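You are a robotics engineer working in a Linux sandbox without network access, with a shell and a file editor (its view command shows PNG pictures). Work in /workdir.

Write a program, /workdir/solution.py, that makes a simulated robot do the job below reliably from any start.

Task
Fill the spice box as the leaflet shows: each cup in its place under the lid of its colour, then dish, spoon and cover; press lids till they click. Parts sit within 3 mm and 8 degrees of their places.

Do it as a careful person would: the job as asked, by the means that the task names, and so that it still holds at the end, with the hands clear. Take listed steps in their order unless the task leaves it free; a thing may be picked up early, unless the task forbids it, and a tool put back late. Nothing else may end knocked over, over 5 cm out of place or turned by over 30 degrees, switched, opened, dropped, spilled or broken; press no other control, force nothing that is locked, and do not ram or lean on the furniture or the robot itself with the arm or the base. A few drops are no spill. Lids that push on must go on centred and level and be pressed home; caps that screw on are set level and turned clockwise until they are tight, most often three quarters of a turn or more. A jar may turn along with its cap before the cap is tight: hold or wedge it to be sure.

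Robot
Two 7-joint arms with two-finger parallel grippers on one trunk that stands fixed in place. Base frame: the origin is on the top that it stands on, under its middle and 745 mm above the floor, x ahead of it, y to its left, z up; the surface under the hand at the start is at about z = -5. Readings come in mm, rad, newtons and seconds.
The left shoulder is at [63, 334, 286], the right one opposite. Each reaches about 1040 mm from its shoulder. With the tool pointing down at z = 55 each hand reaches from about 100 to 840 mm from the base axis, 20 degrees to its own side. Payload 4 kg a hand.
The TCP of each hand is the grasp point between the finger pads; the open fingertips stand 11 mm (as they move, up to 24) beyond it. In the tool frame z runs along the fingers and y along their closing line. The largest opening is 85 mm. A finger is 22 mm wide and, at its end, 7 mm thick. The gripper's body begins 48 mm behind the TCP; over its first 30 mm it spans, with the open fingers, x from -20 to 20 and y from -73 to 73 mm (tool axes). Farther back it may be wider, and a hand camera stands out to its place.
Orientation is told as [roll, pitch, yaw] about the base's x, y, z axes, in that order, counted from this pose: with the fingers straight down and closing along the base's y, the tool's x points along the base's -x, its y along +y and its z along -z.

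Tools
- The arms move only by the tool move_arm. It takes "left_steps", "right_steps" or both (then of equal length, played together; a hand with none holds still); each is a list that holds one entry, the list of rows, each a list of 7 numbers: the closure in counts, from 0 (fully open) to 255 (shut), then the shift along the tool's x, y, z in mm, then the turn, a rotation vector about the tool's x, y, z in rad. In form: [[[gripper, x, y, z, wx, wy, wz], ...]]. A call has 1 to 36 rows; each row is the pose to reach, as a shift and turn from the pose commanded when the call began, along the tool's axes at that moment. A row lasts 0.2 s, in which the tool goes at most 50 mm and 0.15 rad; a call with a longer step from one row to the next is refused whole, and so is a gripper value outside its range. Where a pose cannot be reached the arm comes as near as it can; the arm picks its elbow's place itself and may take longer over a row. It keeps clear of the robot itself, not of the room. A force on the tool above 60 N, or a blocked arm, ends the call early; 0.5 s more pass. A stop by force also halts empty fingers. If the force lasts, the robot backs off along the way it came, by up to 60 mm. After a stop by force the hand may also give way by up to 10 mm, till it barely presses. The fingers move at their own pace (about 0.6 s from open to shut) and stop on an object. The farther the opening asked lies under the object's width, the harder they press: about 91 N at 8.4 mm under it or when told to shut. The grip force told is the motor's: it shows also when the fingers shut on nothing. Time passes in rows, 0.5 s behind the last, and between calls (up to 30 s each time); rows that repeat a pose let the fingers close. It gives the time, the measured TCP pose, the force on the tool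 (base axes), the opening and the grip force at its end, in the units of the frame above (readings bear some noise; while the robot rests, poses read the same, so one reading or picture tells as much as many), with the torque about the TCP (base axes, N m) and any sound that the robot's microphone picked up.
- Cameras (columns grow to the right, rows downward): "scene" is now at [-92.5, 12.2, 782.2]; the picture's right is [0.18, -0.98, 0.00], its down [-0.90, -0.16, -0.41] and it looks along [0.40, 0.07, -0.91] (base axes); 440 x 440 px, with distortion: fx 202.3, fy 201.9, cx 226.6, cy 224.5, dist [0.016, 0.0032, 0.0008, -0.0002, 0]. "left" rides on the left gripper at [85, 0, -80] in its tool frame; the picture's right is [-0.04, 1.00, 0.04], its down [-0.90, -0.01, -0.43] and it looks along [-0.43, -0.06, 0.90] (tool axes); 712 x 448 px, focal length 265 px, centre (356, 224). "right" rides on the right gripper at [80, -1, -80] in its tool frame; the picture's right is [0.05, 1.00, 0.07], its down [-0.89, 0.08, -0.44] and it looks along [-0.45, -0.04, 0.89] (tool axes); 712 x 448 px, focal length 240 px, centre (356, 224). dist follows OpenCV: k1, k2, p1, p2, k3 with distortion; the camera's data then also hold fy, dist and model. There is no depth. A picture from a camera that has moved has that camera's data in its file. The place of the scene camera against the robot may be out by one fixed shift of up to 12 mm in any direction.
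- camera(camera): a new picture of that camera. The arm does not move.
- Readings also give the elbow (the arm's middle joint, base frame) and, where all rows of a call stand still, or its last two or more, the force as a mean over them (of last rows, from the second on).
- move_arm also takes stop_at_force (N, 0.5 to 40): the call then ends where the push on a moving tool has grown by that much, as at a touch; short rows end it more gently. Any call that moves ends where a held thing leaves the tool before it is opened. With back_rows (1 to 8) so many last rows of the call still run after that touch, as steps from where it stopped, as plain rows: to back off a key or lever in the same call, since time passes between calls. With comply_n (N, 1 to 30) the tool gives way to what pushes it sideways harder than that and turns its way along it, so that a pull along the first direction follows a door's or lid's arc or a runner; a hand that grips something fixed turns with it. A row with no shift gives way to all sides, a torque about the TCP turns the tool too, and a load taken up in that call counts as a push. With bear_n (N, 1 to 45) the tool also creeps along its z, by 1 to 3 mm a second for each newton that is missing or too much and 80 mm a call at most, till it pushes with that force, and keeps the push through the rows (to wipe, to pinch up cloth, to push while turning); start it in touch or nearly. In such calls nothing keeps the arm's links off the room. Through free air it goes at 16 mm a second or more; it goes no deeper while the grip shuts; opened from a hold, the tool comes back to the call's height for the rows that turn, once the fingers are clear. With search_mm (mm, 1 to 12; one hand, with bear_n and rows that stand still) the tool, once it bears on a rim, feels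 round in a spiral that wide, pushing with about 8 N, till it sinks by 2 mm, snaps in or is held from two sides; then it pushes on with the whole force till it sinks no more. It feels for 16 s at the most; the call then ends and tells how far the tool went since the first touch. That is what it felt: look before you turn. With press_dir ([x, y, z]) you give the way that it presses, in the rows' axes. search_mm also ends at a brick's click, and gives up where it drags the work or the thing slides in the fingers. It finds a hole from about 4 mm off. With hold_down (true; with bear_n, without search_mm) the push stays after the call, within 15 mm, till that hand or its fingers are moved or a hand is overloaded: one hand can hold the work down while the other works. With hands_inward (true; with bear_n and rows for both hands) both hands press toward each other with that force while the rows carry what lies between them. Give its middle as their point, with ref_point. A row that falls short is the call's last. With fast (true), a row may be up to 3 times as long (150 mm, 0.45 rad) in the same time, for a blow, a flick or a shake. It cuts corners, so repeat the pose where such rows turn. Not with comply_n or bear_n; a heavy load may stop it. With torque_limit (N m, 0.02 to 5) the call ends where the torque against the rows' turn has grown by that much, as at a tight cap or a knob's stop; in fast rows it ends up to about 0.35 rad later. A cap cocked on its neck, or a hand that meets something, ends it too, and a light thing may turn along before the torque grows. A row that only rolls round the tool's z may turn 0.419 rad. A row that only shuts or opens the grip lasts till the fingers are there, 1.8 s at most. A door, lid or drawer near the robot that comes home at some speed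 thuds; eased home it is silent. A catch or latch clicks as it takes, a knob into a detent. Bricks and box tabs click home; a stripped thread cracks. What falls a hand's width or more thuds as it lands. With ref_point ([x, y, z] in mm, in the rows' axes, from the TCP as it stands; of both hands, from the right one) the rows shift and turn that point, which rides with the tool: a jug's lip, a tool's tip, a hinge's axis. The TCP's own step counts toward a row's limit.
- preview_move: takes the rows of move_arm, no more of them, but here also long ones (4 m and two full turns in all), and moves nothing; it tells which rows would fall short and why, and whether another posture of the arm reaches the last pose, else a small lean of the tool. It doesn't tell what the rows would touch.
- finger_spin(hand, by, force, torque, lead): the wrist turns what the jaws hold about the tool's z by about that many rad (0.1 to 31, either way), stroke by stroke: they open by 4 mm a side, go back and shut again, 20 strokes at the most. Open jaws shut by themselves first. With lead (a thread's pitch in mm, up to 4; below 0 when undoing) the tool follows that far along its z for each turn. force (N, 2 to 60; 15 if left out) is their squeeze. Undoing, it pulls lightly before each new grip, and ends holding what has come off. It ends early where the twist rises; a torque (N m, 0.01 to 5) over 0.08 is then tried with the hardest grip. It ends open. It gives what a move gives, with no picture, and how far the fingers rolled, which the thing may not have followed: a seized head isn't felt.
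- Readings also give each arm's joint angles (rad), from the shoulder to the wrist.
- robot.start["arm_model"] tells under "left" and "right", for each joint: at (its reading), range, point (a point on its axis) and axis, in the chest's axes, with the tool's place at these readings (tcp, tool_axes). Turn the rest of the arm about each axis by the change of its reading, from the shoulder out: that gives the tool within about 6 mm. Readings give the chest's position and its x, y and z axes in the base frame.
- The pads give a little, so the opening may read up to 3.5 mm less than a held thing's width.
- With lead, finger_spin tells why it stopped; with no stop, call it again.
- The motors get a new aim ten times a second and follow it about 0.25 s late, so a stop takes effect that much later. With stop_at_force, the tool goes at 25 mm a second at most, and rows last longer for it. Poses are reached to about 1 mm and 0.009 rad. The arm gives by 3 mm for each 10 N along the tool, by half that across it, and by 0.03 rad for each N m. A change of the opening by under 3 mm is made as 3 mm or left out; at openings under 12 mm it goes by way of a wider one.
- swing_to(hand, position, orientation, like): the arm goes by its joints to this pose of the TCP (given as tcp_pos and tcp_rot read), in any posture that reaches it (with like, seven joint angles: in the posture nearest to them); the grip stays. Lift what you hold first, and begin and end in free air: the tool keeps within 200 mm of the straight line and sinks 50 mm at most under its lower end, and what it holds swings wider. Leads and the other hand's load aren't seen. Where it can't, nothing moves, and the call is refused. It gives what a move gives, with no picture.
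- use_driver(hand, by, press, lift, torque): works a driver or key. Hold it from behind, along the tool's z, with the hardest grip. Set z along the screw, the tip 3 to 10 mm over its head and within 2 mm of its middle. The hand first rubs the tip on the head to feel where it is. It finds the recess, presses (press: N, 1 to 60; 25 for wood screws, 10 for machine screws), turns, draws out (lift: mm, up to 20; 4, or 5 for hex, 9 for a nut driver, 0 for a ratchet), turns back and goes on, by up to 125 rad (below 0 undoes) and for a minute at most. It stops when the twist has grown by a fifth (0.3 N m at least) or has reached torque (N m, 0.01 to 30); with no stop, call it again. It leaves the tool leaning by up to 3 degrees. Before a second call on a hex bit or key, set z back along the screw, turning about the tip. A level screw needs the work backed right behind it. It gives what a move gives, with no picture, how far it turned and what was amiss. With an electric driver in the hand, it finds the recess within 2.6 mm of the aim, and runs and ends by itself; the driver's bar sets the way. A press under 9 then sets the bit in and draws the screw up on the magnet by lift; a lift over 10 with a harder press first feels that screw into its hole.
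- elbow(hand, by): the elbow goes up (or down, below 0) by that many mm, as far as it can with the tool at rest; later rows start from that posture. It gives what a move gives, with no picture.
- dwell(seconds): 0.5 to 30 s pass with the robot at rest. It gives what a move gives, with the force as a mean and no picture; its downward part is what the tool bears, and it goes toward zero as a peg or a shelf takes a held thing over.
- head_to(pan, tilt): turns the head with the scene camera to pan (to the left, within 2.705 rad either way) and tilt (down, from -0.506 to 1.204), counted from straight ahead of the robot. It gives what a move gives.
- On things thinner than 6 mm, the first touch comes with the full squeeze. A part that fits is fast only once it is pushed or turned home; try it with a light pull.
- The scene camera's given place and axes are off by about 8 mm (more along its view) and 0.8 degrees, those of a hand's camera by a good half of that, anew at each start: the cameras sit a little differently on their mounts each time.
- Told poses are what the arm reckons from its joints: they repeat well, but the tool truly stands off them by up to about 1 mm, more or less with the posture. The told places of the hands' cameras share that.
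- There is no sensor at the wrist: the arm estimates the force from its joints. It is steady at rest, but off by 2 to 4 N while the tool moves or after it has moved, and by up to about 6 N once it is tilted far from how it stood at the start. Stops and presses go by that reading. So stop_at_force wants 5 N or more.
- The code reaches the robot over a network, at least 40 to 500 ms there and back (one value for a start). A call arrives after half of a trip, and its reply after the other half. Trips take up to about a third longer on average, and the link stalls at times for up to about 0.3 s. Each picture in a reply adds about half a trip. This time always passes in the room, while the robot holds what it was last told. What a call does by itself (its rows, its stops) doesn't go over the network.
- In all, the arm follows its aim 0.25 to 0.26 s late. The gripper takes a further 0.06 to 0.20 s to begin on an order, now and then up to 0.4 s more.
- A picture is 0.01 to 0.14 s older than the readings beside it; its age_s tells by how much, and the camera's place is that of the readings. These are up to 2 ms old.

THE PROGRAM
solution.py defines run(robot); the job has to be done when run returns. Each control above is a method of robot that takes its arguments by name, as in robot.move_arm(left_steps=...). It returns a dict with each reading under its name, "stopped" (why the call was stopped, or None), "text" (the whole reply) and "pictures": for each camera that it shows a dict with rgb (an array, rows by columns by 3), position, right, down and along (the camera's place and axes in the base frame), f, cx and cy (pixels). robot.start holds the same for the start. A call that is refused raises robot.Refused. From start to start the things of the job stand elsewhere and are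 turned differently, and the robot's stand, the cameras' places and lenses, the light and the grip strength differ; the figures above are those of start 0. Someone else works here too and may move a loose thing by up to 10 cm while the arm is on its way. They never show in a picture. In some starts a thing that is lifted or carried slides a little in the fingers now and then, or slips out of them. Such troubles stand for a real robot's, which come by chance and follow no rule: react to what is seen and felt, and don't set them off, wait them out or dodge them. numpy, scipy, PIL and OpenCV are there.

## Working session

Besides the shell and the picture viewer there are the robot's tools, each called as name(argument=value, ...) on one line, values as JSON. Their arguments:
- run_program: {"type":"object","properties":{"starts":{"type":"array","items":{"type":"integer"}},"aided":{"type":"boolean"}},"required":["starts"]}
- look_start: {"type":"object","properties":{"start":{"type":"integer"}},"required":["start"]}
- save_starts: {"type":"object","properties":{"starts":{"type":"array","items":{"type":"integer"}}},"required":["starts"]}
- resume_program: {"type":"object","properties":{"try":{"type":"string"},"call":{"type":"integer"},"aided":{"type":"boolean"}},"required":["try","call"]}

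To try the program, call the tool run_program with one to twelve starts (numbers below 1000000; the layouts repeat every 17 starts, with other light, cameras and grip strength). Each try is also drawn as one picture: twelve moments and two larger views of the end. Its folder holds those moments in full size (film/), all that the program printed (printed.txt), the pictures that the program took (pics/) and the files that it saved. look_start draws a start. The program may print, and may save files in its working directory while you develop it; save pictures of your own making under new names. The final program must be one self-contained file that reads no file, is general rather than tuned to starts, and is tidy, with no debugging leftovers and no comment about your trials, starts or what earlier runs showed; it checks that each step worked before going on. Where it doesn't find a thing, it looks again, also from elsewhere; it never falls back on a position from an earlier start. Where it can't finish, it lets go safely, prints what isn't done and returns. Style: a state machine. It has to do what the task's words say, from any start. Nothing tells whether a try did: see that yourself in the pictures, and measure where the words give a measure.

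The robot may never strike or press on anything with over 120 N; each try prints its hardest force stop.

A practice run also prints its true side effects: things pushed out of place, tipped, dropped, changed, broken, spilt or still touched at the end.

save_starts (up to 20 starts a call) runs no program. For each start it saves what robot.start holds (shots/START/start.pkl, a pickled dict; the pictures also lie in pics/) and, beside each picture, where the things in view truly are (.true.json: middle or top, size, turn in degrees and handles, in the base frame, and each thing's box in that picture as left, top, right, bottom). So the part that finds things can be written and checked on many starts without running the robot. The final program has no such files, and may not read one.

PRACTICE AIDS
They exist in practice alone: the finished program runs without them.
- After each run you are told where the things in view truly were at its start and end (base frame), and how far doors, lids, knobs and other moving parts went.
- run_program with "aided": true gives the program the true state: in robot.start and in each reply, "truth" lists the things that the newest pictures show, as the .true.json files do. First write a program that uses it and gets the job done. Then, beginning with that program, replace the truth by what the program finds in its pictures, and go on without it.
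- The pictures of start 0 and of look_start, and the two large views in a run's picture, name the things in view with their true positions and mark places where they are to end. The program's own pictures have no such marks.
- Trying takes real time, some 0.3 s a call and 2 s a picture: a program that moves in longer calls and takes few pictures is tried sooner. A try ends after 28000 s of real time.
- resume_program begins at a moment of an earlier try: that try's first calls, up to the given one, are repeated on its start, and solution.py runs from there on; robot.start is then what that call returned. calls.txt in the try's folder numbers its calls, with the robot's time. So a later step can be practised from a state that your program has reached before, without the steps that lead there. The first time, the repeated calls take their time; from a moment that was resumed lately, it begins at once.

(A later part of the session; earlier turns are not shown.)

View /workdir/tmp/scenes0.png

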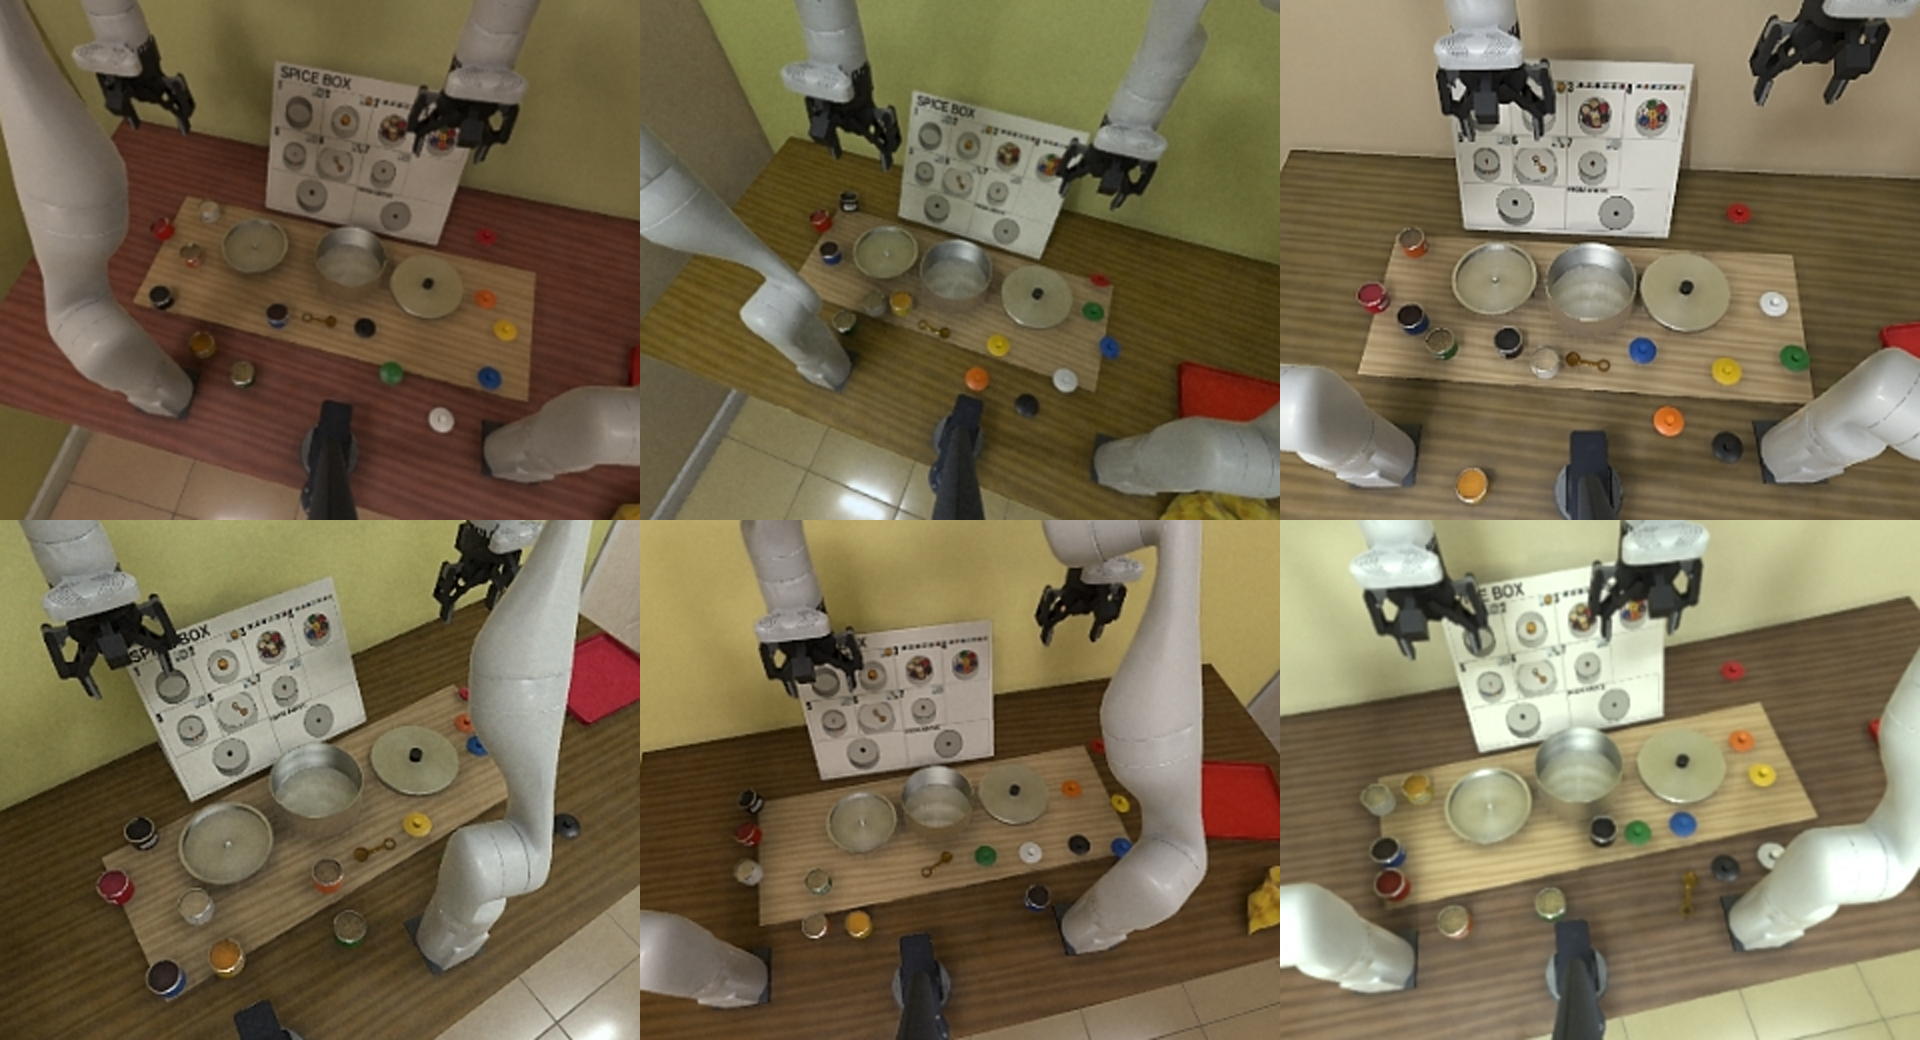

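View /workdir/tmp/scenes1.png

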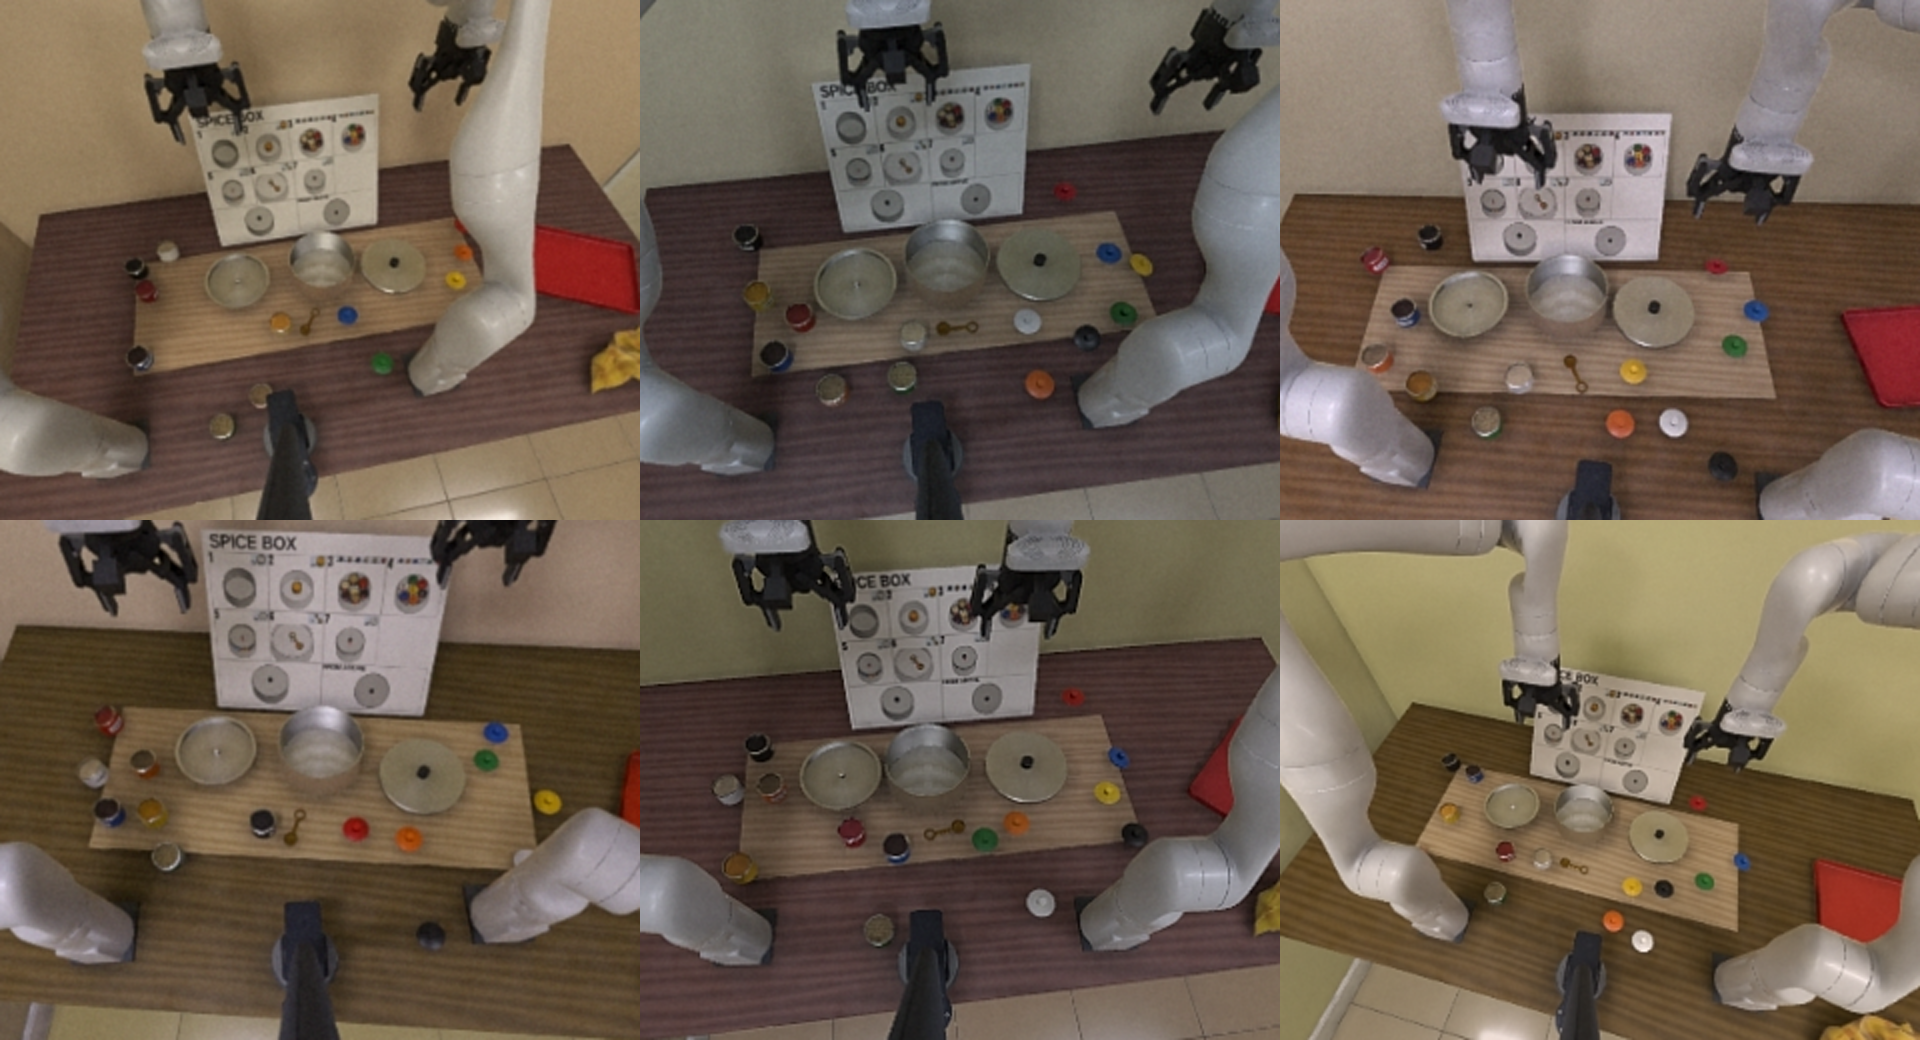

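View /workdir/tmp/scenes2.png

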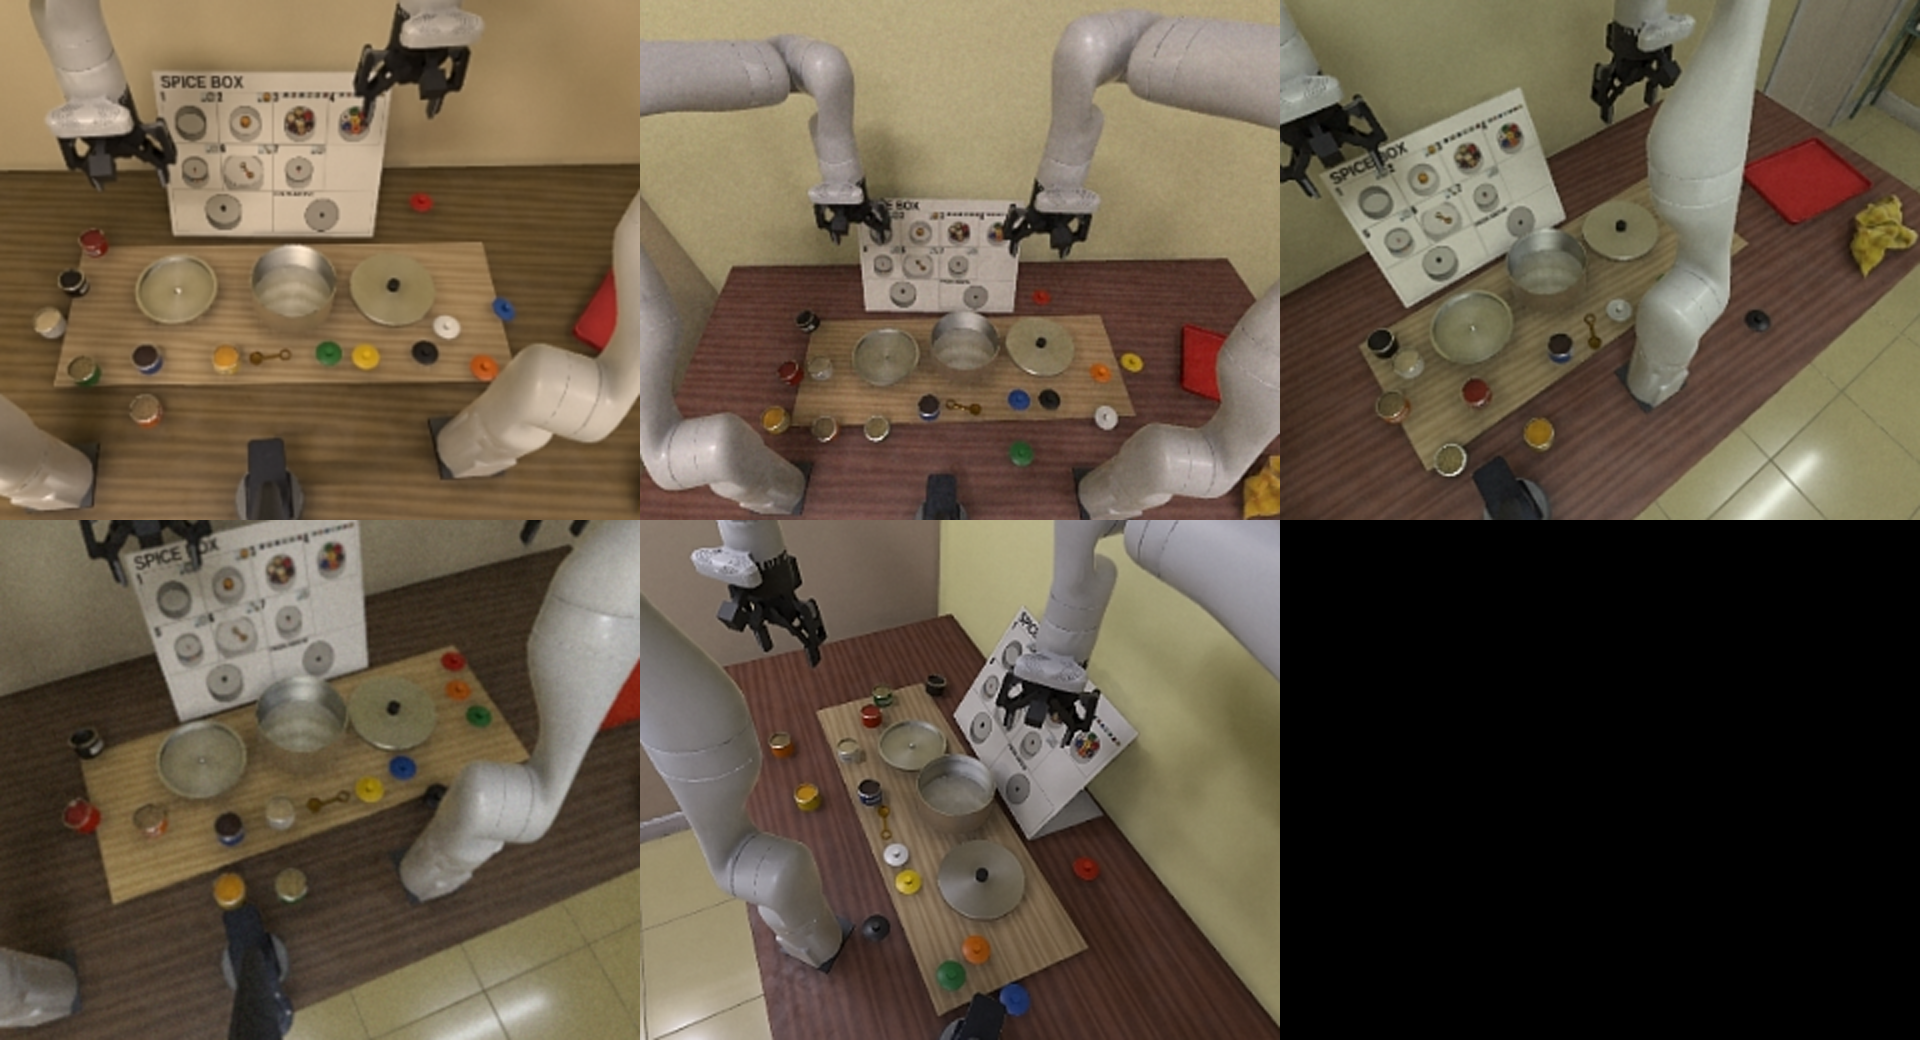

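```bash
cd /workdir; cat > lib0.py <<'EOF'
import numpy as np, cv2, pickle
from scipy.spatial.transform import Rotation as Rot
R0=np.diag([-1.,1.,-1.])
def rpy(r,p,y): return Rot.from_euler('xyz',[r,p,y]).as_matrix()@R0
class Bot:
    def __init__(s,robot):
        s.r=robot; s.st=robot.start; s.g={'left':0,'right':0}
    def pose(s,h): return np.array(s.st[h+'_tcp_pos'],float), rpy(*s.st[h+'_tcp_rot'])
    def go(s,h,p,R=None,g=None,step=45,astep=0.14,hold=0,**kw):
        p0,Ra=s.pose(h)
        if R is None: R=Ra
        if p is None: p=p0
        if g is not None: s.g[h]=g
        d=Ra.T@(np.array(p,float)-p0); w=Rot.from_matrix(Ra.T@R).as_rotvec()
        n=int(max(1,np.ceil(np.linalg.norm(d)/step),np.ceil(np.linalg.norm(w)/astep)))
        rows=[[s.g[h],*map(float,d*k/n),*map(float,w*k/n)] for k in range(1,n+1)]
        rows+= [rows[-1]]*hold
        s.st=s.r.move_arm(**{h+'_steps':[rows]},**kw)
        return s.st
    def show(s,h,tag=''):
        t=s.st
        print(tag,t['time_s'],t[h+'_tcp_pos'],t[h+'_tcp_rot'],'F',t[h+'_ft_force'],'w',t[h+'_width'],'gf',t[h+'_finger_force'],t['stopped'],[l for l in t['text'].split('\n') if 'sound' in l or 'click' in l])
EOF
cat lib0.py > solution.py; cat >> solution.py <<'EOF'
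def run(robot):
    b=Bot(robot)
    print([k for k in dir(robot) if not k.startswith('_')])
    print(robot.start.get('truth'))
    r=b.go('right',[470,-60,260],rpy(0,-0.6,0)); print(r['text']); print(list(r.keys()), list(r['pictures'].keys()))
    r=robot.camera(camera='right'); print(r['text']); print(list(r.keys())); print([t['name'] for t in r['truth']] if isinstance(r['truth'],list) else r['truth'])
    r=b.go('right',[560,-60,250],rpy(0,-0.8,0)); b.show('right')
    robot.camera(camera='right')
    r=b.go('right',[540,50,180],rpy(0,-0.8,0)); b.show('right')
    robot.camera(camera='right')
    r=b.go('right',[440,-200,200],rpy(0,0,0)); b.show('right')
    r=b.go('right',[440,-240,80],rpy(0,0,0)); b.show('right')
    robot.camera(camera='right')
    r=b.go('left',[440,320,80],rpy(0,0,0)); b.show('left')
    robot.camera(camera='left')
    r=b.go('left',[300,110,140],rpy(0,0,0)); b.show('left')
    r=b.go('left',[300,110,100],rpy(0,0,0)); b.show('left')
    robot.camera(camera='left')
    r=robot.preview_move(left_steps=[[[0,250,50,0,0,0,0]]]); print(r)
EOF
```

```text
(no output)
```

run_program(starts=[0], aided=true)

```text
start 0: the program ran to its end; ended at 16 s after 15 calls; force stops 0; side effects: none; picture: runs/003_start0/film.png
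truly, at the start (base frame, mm): spice tin middle [398.0, 21.0, 35.0], turned -91.0 degrees; yellow turmeric cup middle [165.0, 290.0, 11.0], turned -86.0 degrees; red chilli cup middle [426.0, 461.0, 17.0], turned 118.0 degrees; green coriander cup middle [117.0, 193.0, 11.0], turned -115.0 degrees; white ginger cup middle [498.0, 371.0, 18.0], turned -107.0 degrees; blue mustard cup middle [255.0, 152.0, 18.0], turned -2.0 degrees; orange cumin cup middle [368.0, 372.0, 18.0], turned -27.0 degrees; black pepper cup middle [253.0, 405.0, 18.0], turned 49.0 degrees; inner dish middle [423.0, 242.0, 11.0], turned -28.0 degrees; brass spice spoon middle [266.0, 64.0, 8.0], turned -93.0 degrees; yellow cup lid middle [311.0, -324.0, 12.0], turned 177.0 degrees; red cup lid middle [554.0, -286.0, 4.0], turned 50.0 degrees; green cup lid middle [175.0, -98.0, 9.0], turned 85.0 degrees; white cup lid middle [100.0, -203.0, 4.0], turned 148.0 degrees; blue cup lid middle [199.0, -292.0, 12.0], turned -107.0 degrees; orange cup lid middle [379.0, -283.0, 12.0], turned -77.0 degrees
truly, at the end (base frame, mm): spice tin middle [398.0, 21.0, 35.0], turned -91.0 degrees; yellow turmeric cup middle [165.0, 290.0, 11.0], turned -86.0 degrees; green coriander cup middle [117.0, 193.0, 11.0], turned -115.0 degrees; white ginger cup middle [498.0, 371.0, 18.0], turned -107.0 degrees; blue mustard cup middle [255.0, 152.0, 18.0], turned -2.0 degrees; orange cumin cup middle [368.0, 372.0, 18.0], turned -27.0 degrees; inner dish middle [423.0, 242.0, 11.0], turned -28.0 degrees; brass spice spoon middle [266.0, 64.0, 8.0], turned -93.0 degrees; yellow cup lid middle [311.0, -324.0, 12.0], turned 177.0 degrees; red cup lid middle [554.0, -286.0, 4.0], turned 50.0 degrees; green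 cup lid middle [175.0, -98.0, 9.0], turned 85.0 degrees; white cup lid middle [100.0, -203.0, 4.0], turned 148.0 degrees; blue cup lid middle [199.0, -292.0, 12.0], turned -107.0 degrees; orange cup lid middle [379.0, -283.0, 12.0], turned -77.0 degrees; black cup lid middle [264.0, -34.0, 12.0], turned -11.0 degrees; spice tin cover middle [387.0, -155.0, 16.0], turned -69.0 degrees
'row 1 (row 1: joint 4 at its end (1 is at the shoulder); short by 117.0 mm and 0.0 rad; no clear posture reaches the last pose from here; it does with the tool turned by [0.192, 0.192, 0.0] rad about the base axes)', 'truth': [{'name': 'spice tin', 'centre': [398.0, 21.0, 35.0], 'size': [151.0, 151.0, 65.0], 'yaw': -91.0, 'tilt': 0, 'foot_top_z': [3.0, 68.0]}, {'name': 'yellow turmeric cup', 'centre': [165.0, 290.0, 11.0], 'size': [47.0, 47.0, 32.0], 'yaw': -86.0, 'tilt': 0, 'foot_top_z': [-5.0, 27.0]}, {'name': 'red chilli cup', 'centre': [426.0, 461.0, 17.0], 'size': [47.0, 47.0, 32.0], 'yaw': 118.0, 'tilt': 21, 'foot_top_z': [-9.0, 44.0]}, {'name': 'green coriander cup', 'centre': [117.0, 193.0, 11.0], 'size': [47.0, 47.0, 32.0], 'yaw': -115.0, 'tilt': 0, 'foot_top_z': [-5.0, 27.0]}, {'name': 'white ginger cup', 'centre': [498.0, 371.0, 18.0], 'size': [47.0, 47.0, 32.0], 'yaw': -107.0, 'tilt': 0, 'foot_top_z': [3.0, 34.0]}, {'name': 'blue mustard cup', 'centre': [255.0, 152.0, 18.0], 'size': [47.0, 47.0, 32.0], 'yaw': -2.0, 'tilt': 0, 'foot_top_z': [3.0, 34.0]}, {'name': 'orange cumin cup', 'centre': [368.0, 372.0, 18.0], 'size': [47.0, 47.0, 32.0], 'yaw': -27.0, 'tilt': 0, 'foot_top_z': [3.0, 34.0]}, {'name': 'black pepper cup', 'centre': [253.0, 405.0, 18.0], 'size': [47.0, 47.0, 32.0], 'yaw': 49.0, 'tilt': 0, 'foot_top_z': [3.0, 34.0]}, {'name': 'inner dish', 'centre': [423.0, 242.0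, 11.0], 'size': [151.0, 151.0, 16.0], 'yaw': -28.0, 'tilt': 0, 'foot_top_z': [3.0, 18.0]}, {'name': 'brass spice spoon', 'centre': [266.0, 64.0, 8.0], 'size': [76.0, 25.0, 10.0], 'yaw': -93.0, 'tilt': 0, 'foot_top_z': [3.0, 12.0]}, {'name': 'yellow cup lid', 'centre': [311.0, -324.0, 12.0], 'size': [47.0, 45.0, 19.0], 'yaw': 177.0, 'tilt': 0, 'foot_top_z': [3.0, 21.0]}, {'name': 'red cup lid', 'centre': [554.0, -286.0, 4.0], 'size': [47.0, 45.0, 19.0], 'yaw': 50.0, 'tilt': 0, 'foot_top_z': [-5.0, 14.0]}, {'name': 'green cup lid', 'centre': [175.0, -98.0, 9.0], 'size': [47.0, 45.0, 19.0], 'yaw': 85.0, 'tilt': 15, 'foot_top_z': [-6.0, 23.0]}, {'name': 'white cup lid', 'centre': [100.0, -203.0, 4.0], 'size': [47.0, 45.0, 19.0], 'yaw': 148.0, 'tilt': 0, 'foot_top_z': [-5.0, 14.0]}, {'name': 'blue cup lid', 'centre': [199.0, -292.0, 12.0], 'size': [47.0, 45.0, 19.0], 'yaw': -107.0, 'tilt': 0, 'foot_top_z': [3.0, 21.0]}, {'name': 'orange cup lid', 'centre': [379.0, -283.0, 12.0], 'size': [47.0, 45.0, 19.0], 'yaw': -77.0, 'tilt': 0, 'foot_top_z': [3.0, 21.0]}], 'pictures': {}}
```

```bash
cd /workdir; ls runs/003_start0 runs/003_start0/*/; cut -c1-400 runs/003_start0/printed.txt; cat runs/003_start0/calls.txt | cut -c1-200
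```

```text
runs/003_start0:
calls.txt
film
film.png
pics
printed.txt
solution.py

runs/003_start0/film/:
00_0s.png
01_0s.png
02_5s.png
03_5s.png
04_5s.png
05_5s.png
06_11s.png
07_11s.png
08_11s.png
09_11s.png
10_16s.png
11_16s.png

runs/003_start0/pics/:
000_left.json
000_left.png
000_right.json
000_right.png
000_scene.json
000_scene.png
002_right.json
002_right.png
004_right.json
004_right.png
007_right.json
007_right.png
010_right.json
010_right.png
013_left.json
013_left.png
016_left.json
016_left.png
['Refused', 'start']
[{'name': 'spice tin', 'centre': [398.0, 21.0, 35.0], 'size': [151.0, 151.0, 65.0], 'yaw': -91.0, 'tilt': 0, 'foot_top_z': [3.0, 68.0]}, {'name': 'yellow turmeric cup', 'centre': [165.0, 290.0, 11.0], 'size': [47.0, 47.0, 32.0], 'yaw': -86.0, 'tilt': 0, 'foot_top_z': [-5.0, 27.0]}, {'name': 'red chilli cup', 'centre': [426.0, 461.0, 17.0], 'size': [47.0, 47.0, 32.0], 'yaw': 118.0, 'tilt': 21, 'foo
time_s: 1.8
left_tcp_pos: [472.2, 393.5, 270.9]
left_tcp_rot: [0.0, -0.002, 0.0]
left_ft_force: [0.3, -0.4, 0.1]
left_torque: [0.06, 0.03, 0.01]
left_width: 85.1
left_finger_force: 0.0
left_joint angles: [0.597, 0.428, 1.093, 1.655, -0.391, 1.3, -2.576]
left_elbow: [213.0, 236.1, 665.9]
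right_tcp_pos: [469.4, -59.8, 260.2]
right_tcp_rot: [0.002, -0.598, 0.004]
right_ft_force: [-0.7, -0.5, -0.5]
right_torque: [0.13, -0.02, -0.11]
right_width: 85.1
right_finger_force: 0.1
right_joint angles: [0.604, 0.255, -0.302, 1.93, 0.836, 0.738, 1.691]
right_elbow: [149.0, -275.0, 692.9]
right joints allow a turn about the tool's z of: [6.283, -1.396]
chest position: [0.2, 0.2, 285.8]
chest axes: [[1.0, 0.0, 0.0], [0.0, 1.0, 0.0], [0.0, 0.0, 1.0]]
head pan, tilt: [0.178, 1.152]
['stopped', 'text', 'time_s', 'left_tcp_pos', 'left_tcp_rot', 'left_ft_force', 'left_torque', 'left_width', 'left_finger_force', 'left_joint angles', 'left_elbow', 'right_tcp_pos', 'right_tcp_rot', 'right_ft_force', 'right_torque', 'right_width', 'right_finger_force', 'right_joint angles', 'right_elbow', "right joints allow a turn about the tool's z of", 'chest position', 'chest axes', 'head pan, 
taken
['stopped', 'text', 'taken', 'truth', 'pictures']
['spice tin', 'yellow turmeric cup', 'red chilli cup', 'green coriander cup', 'white ginger cup', 'blue mustard cup', 'orange cumin cup', 'black pepper cup', 'inner dish', 'brass spice spoon', 'yellow cup lid', 'red cup lid', 'green cup lid', 'white cup lid', 'blue cup lid', 'orange cup lid']
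 3.2 [560.8, -61.3, 250.1] [-0.002, -0.8, -0.005] F [-1.2, 0.1, -1.8] w 85.1 gf 0.0 None []
 5.3 [540.3, 49.2, 179.9] [-0.002, -0.799, 0.004] F [-1.2, -1.1, -2.8] w 85.1 gf 0.2 None []
 8.2 [439.5, -198.8, 198.7] [0.003, -0.002, 0.002] F [-0.5, -0.5, 1.4] w 85.1 gf 0.0 None []
 9.5 [439.3, -240.4, 80.0] [0.0, 0.002, -0.003] F [-0.4, -1.7, -0.1] w 85.1 gf 0.1 None []
 11.4 [439.8, 320.2, 79.6] [0.002, 0.0, 0.002] F [-0.5, 0.0, -0.3] w 85.1 gf 0.2 None []
 14.2 [300.5, 110.3, 140.9] [0.0, -0.002, 0.0] F [-0.3, -0.3, -0.4] w 85.1 gf 0.0 None []
 15.7 [299.0, 109.6, 100.0] [0.0, -0.002, 0.0] F [-0.6, 1.2, -0.3] w 85.1 gf 0.0 None []
{'stopped': None, 'text': 'left hand would fall short: row 1 (row 1: joint 4 at its end (1 is at the shoulder); short by 117.0 mm and 0.0 rad; no clear posture reaches the last pose from here; it does with the tool turned by [0.192, 0.192, 0.0] rad about the base axes)', 'left hand would fall short': 'row 1 (row 1: joint 4 at its end (1 is at the shoulder); short by 117.0 mm and 0.0 rad; no clear 
1 1.8 s move_arm
2 1.9 s camera
3 3.2 s move_arm
4 3.3 s camera
5 5.3 s move_arm
6 5.4 s camera
7 8.2 s move_arm
8 9.5 s move_arm
9 9.7 s camera
10 11.4 s move_arm
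11 11.5 s camera
12 14.2 s move_arm
13 15.7 s move_arm
14 15.8 s camera
15 16.0 s preview_move
```

View /workdir/runs/003_start0/film.png

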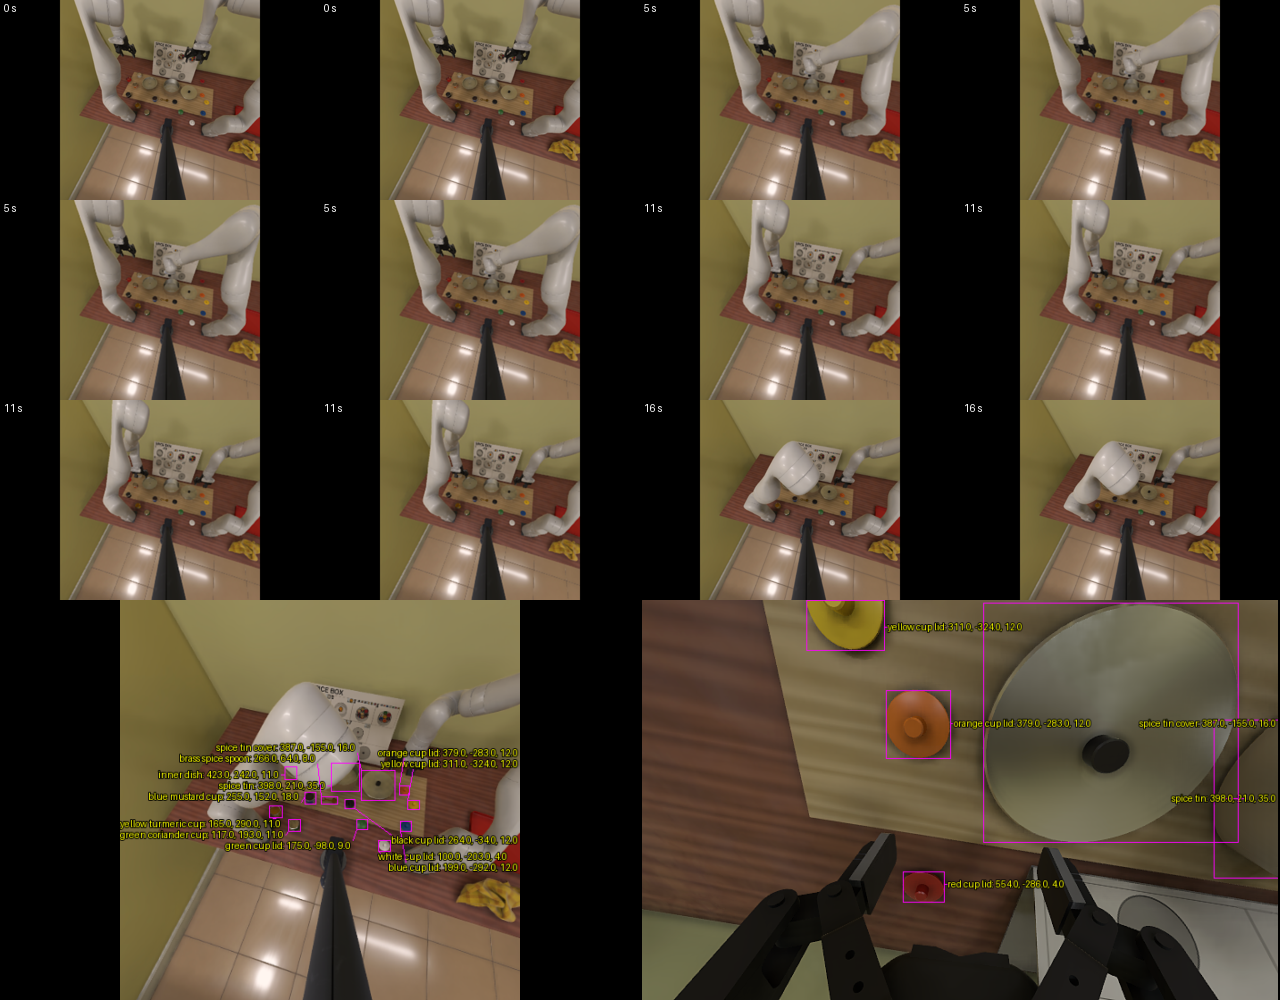

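```bash
cd /workdir; python3 -c "
import cv2,numpy as np
p='runs/003_start0/pics/'
L=lambda n:cv2.imread(p+n+'.png')[::-1,::-1]
a=cv2.resize(L('004_right')[130:,:],None,fx=2.6,fy=2.6,interpolation=cv2.INTER_CUBIC)
b=cv2.resize(L('007_right')[130:,:],None,fx=2.6,fy=2.6,interpolation=cv2.INTER_CUBIC)
cv2.imwrite('tmp/a.png',np.vstack([a,b]))
a=cv2.resize(L('013_left')[130:,:],None,fx=2.2,fy=2.2,interpolation=cv2.INTER_CUBIC)
b=cv2.resize(L('016_left')[130:,:],None,fx=2.2,fy=2.2,interpolation=cv2.INTER_CUBIC)
cv2.imwrite('tmp/b.png',np.vstack([a,b]))
"
```

```text
(no output)
```

View /workdir/tmp/a.png

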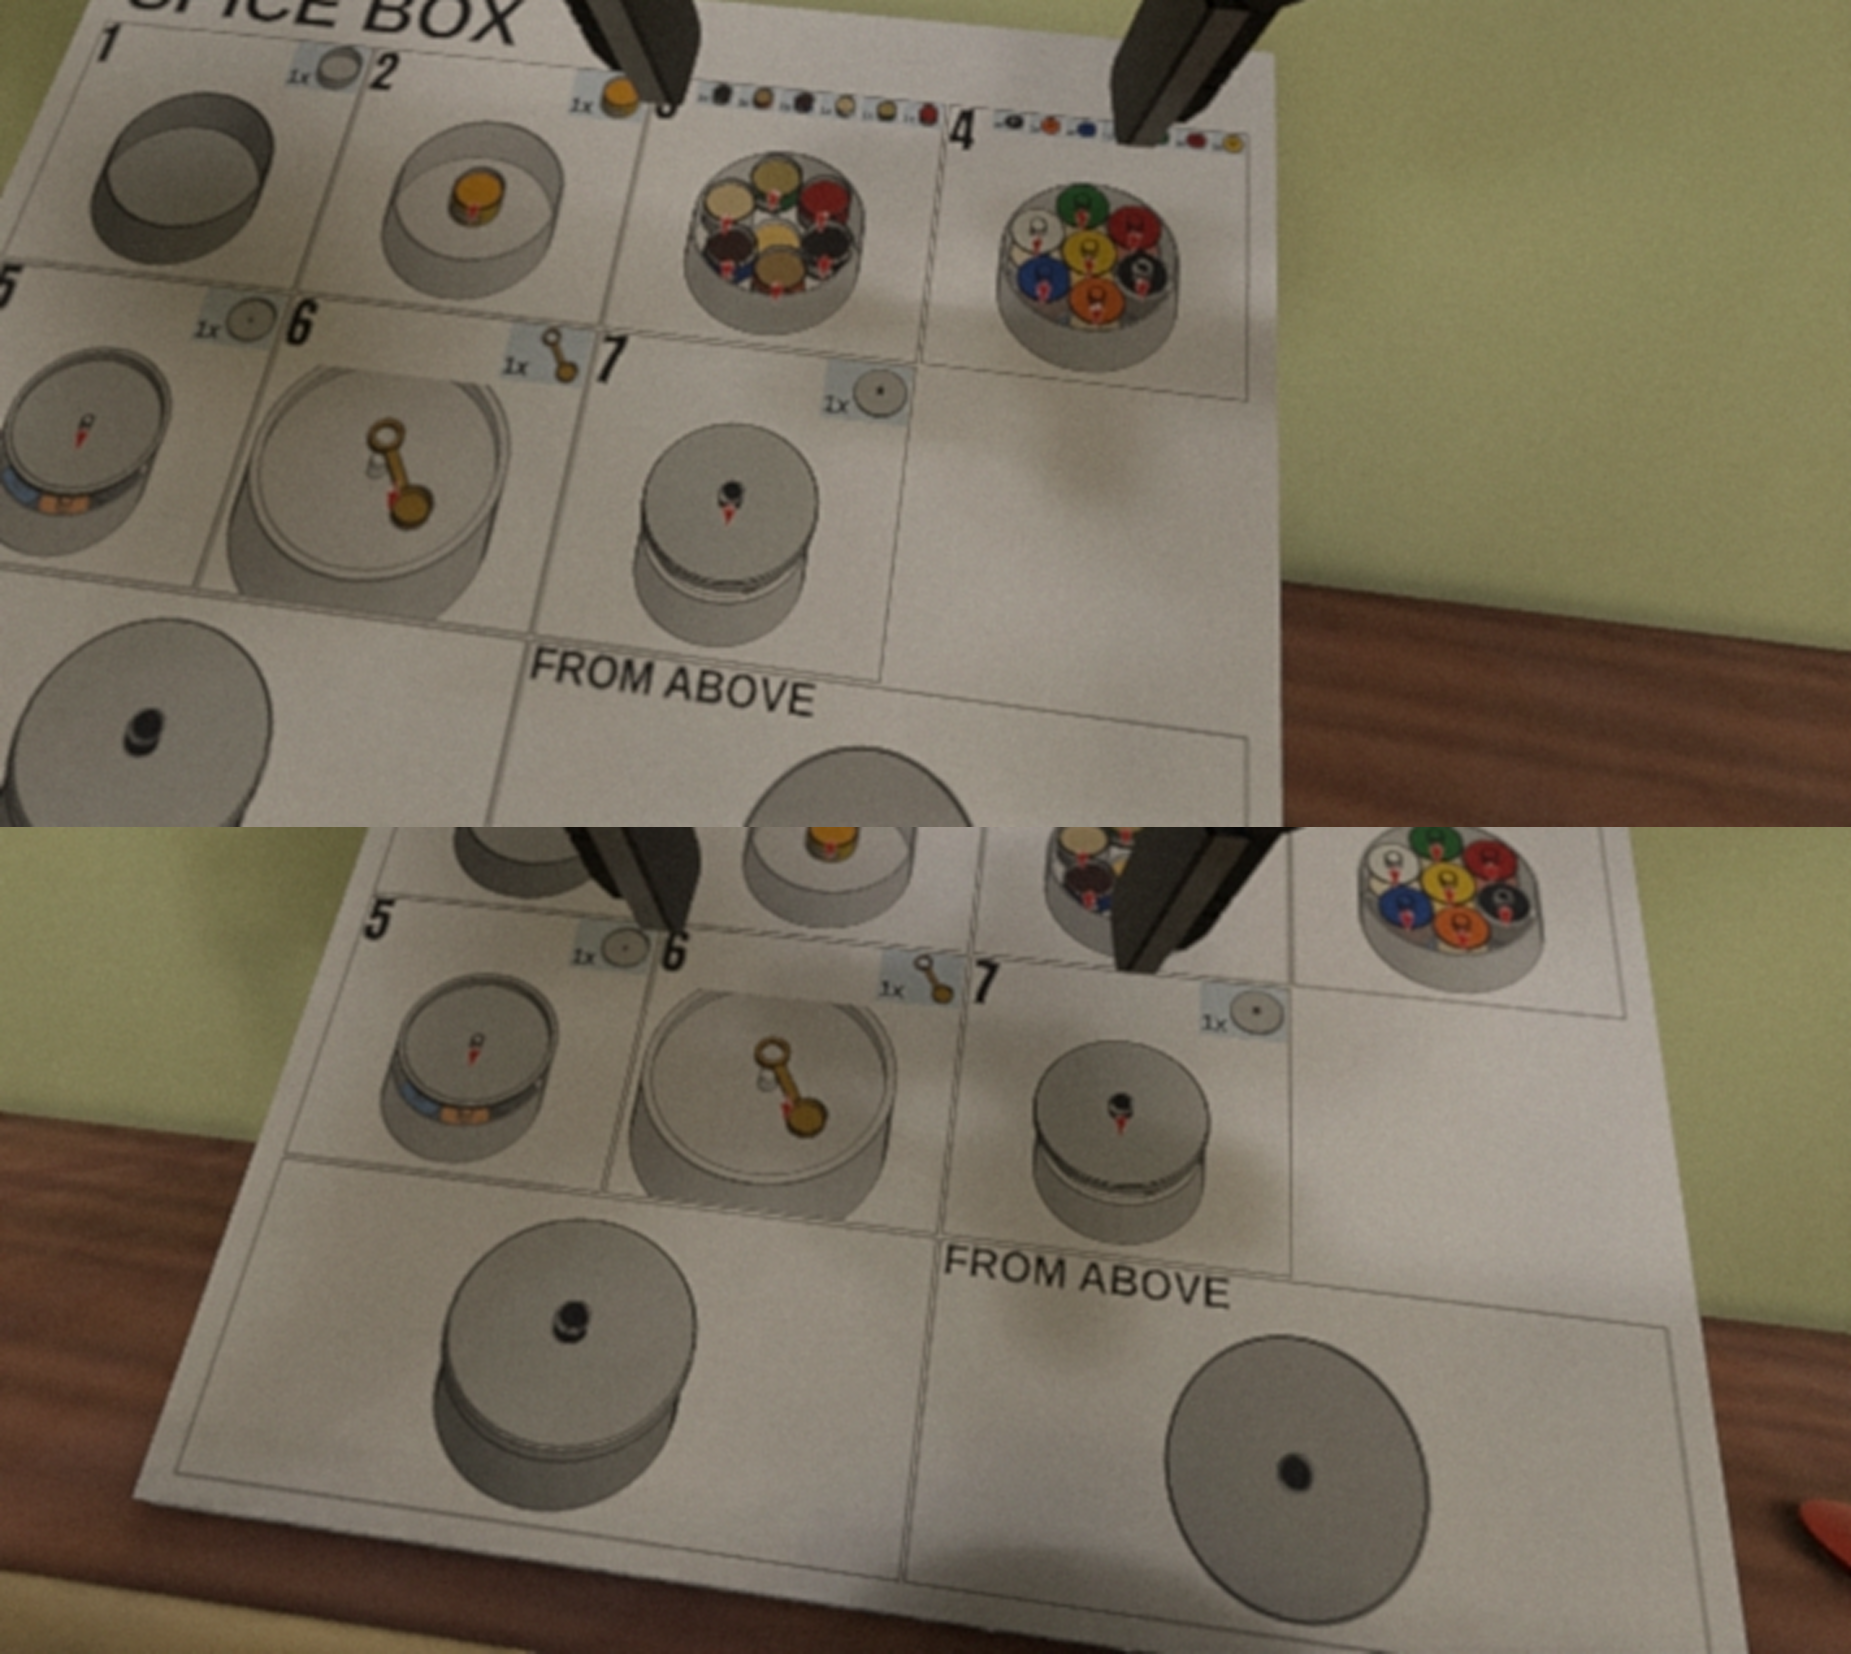

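View /workdir/tmp/b.png

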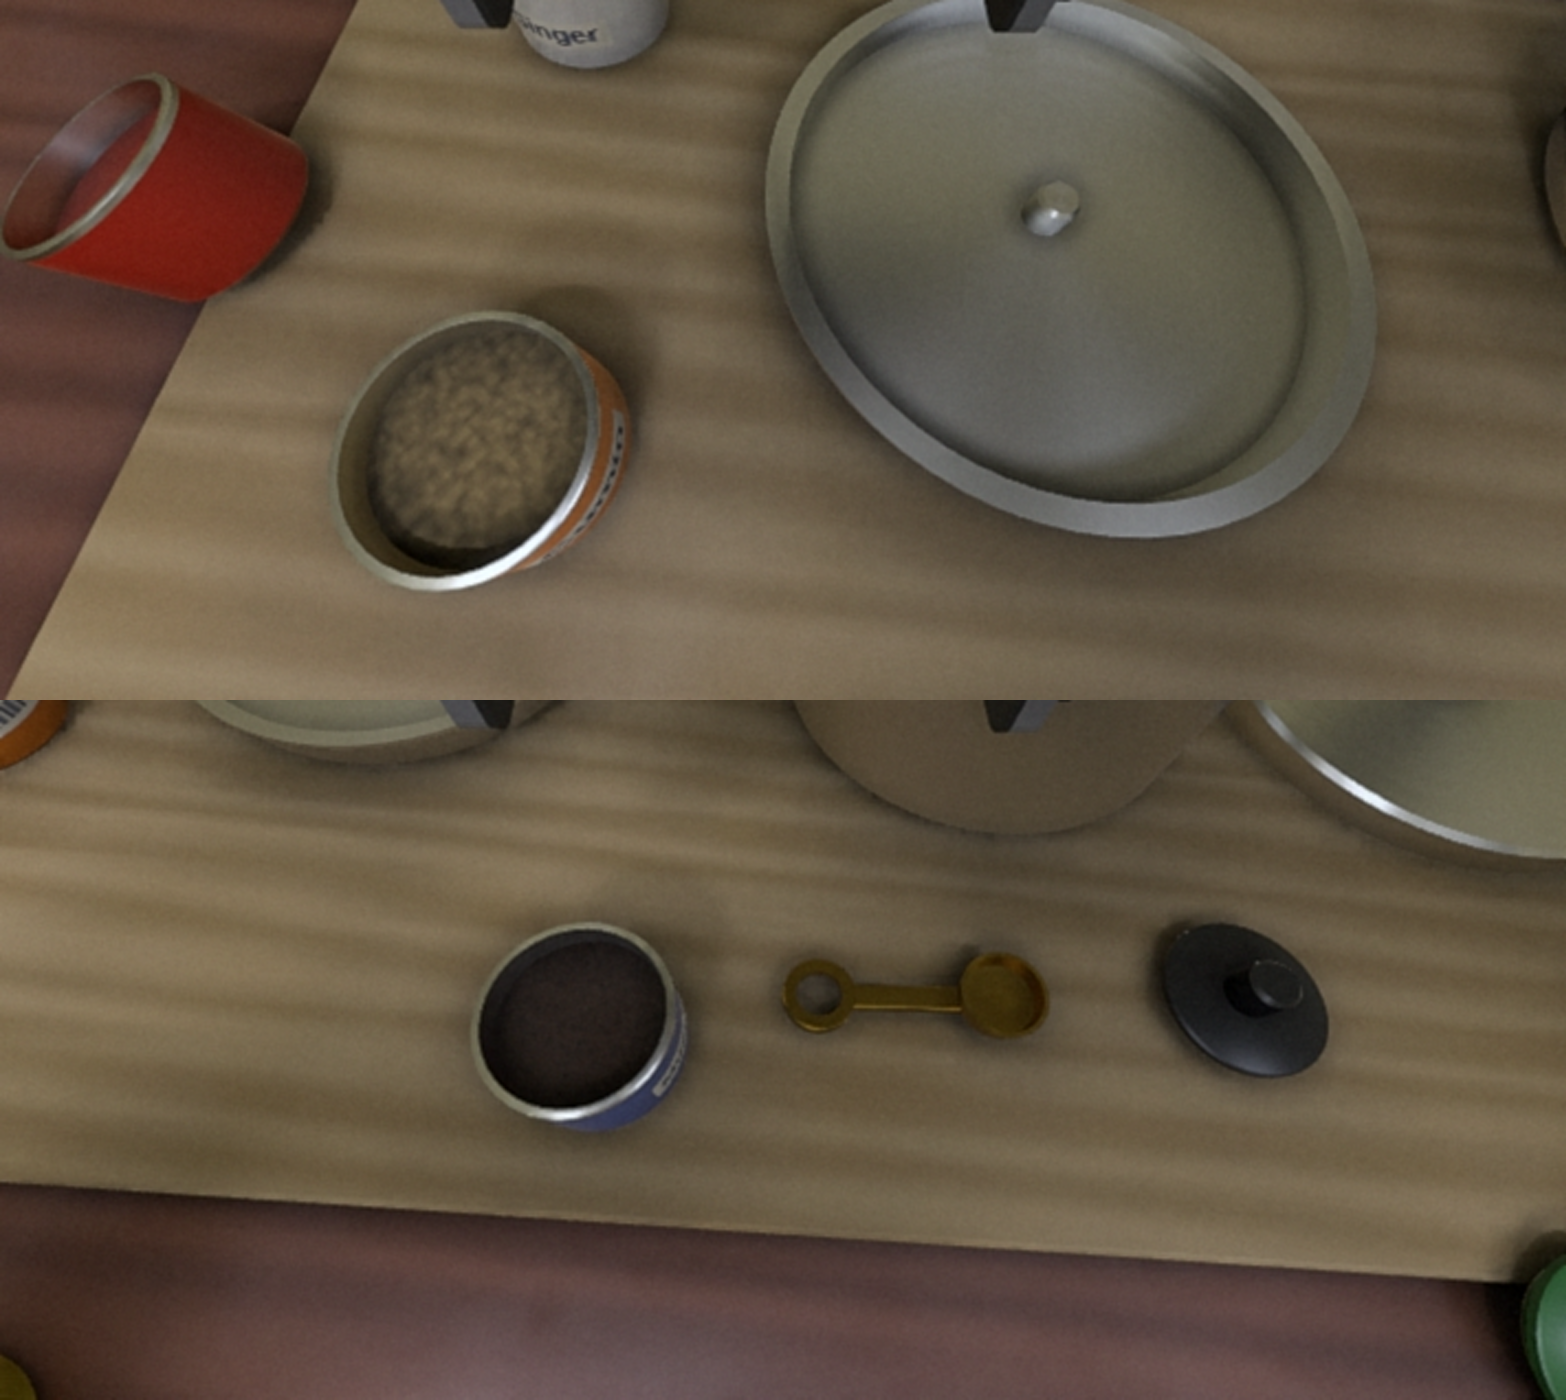

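save_starts(starts=[17,18,19,20,21,22,23,24,25,26,27,28,29,30,31,32,33,34,35,36])

```text
shots/17: start.pkl, pics/000_scene.true.json, pics/000_right.true.json, pics/000_left.true.json
shots/18: start.pkl, pics/000_scene.true.json, pics/000_right.true.json, pics/000_left.true.json
shots/19: start.pkl, pics/000_scene.true.json, pics/000_right.true.json, pics/000_left.true.json
shots/20: start.pkl, pics/000_scene.true.json, pics/000_right.true.json, pics/000_left.true.json
shots/21: start.pkl, pics/000_scene.true.json, pics/000_right.true.json, pics/000_left.true.json
shots/22: start.pkl, pics/000_scene.true.json, pics/000_right.true.json, pics/000_left.true.json
shots/23: start.pkl, pics/000_scene.true.json, pics/000_right.true.json, pics/000_left.true.json
shots/24: start.pkl, pics/000_scene.true.json, pics/000_right.true.json, pics/000_left.true.json
shots/25: start.pkl, pics/000_scene.true.json, pics/000_right.true.json, pics/000_left.true.json
shots/26: start.pkl, pics/000_scene.true.json, pics/000_right.true.json, pics/000_left.true.json
shots/27: start.pkl, pics/000_scene.true.json, pics/000_right.true.json, pics/000_left.true.json
shots/28: start.pkl, pics/000_scene.true.json, pics/000_right.true.json, pics/000_left.true.json
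shots/29: start.pkl, pics/000_scene.true.json, pics/000_right.true.json, pics/000_left.true.json
shots/30: start.pkl, pics/000_scene.true.json, pics/000_right.true.json, pics/000_left.true.json
shots/31: start.pkl, pics/000_scene.true.json, pics/000_right.true.json, pics/000_left.true.json
shots/32: start.pkl, pics/000_scene.true.json, pics/000_right.true.json, pics/000_left.true.json
shots/33: start.pkl, pics/000_scene.true.json, pics/000_right.true.json, pics/000_left.true.json
shots/34: start.pkl, pics/000_scene.true.json, pics/000_right.true.json, pics/000_left.true.json
shots/35: start.pkl, pics/000_scene.true.json, pics/000_right.true.json, pics/000_left.true.json
shots/36: start.pkl, pics/000_scene.true.json, pics/000_right.true.json, pics/000_left.true.json
```

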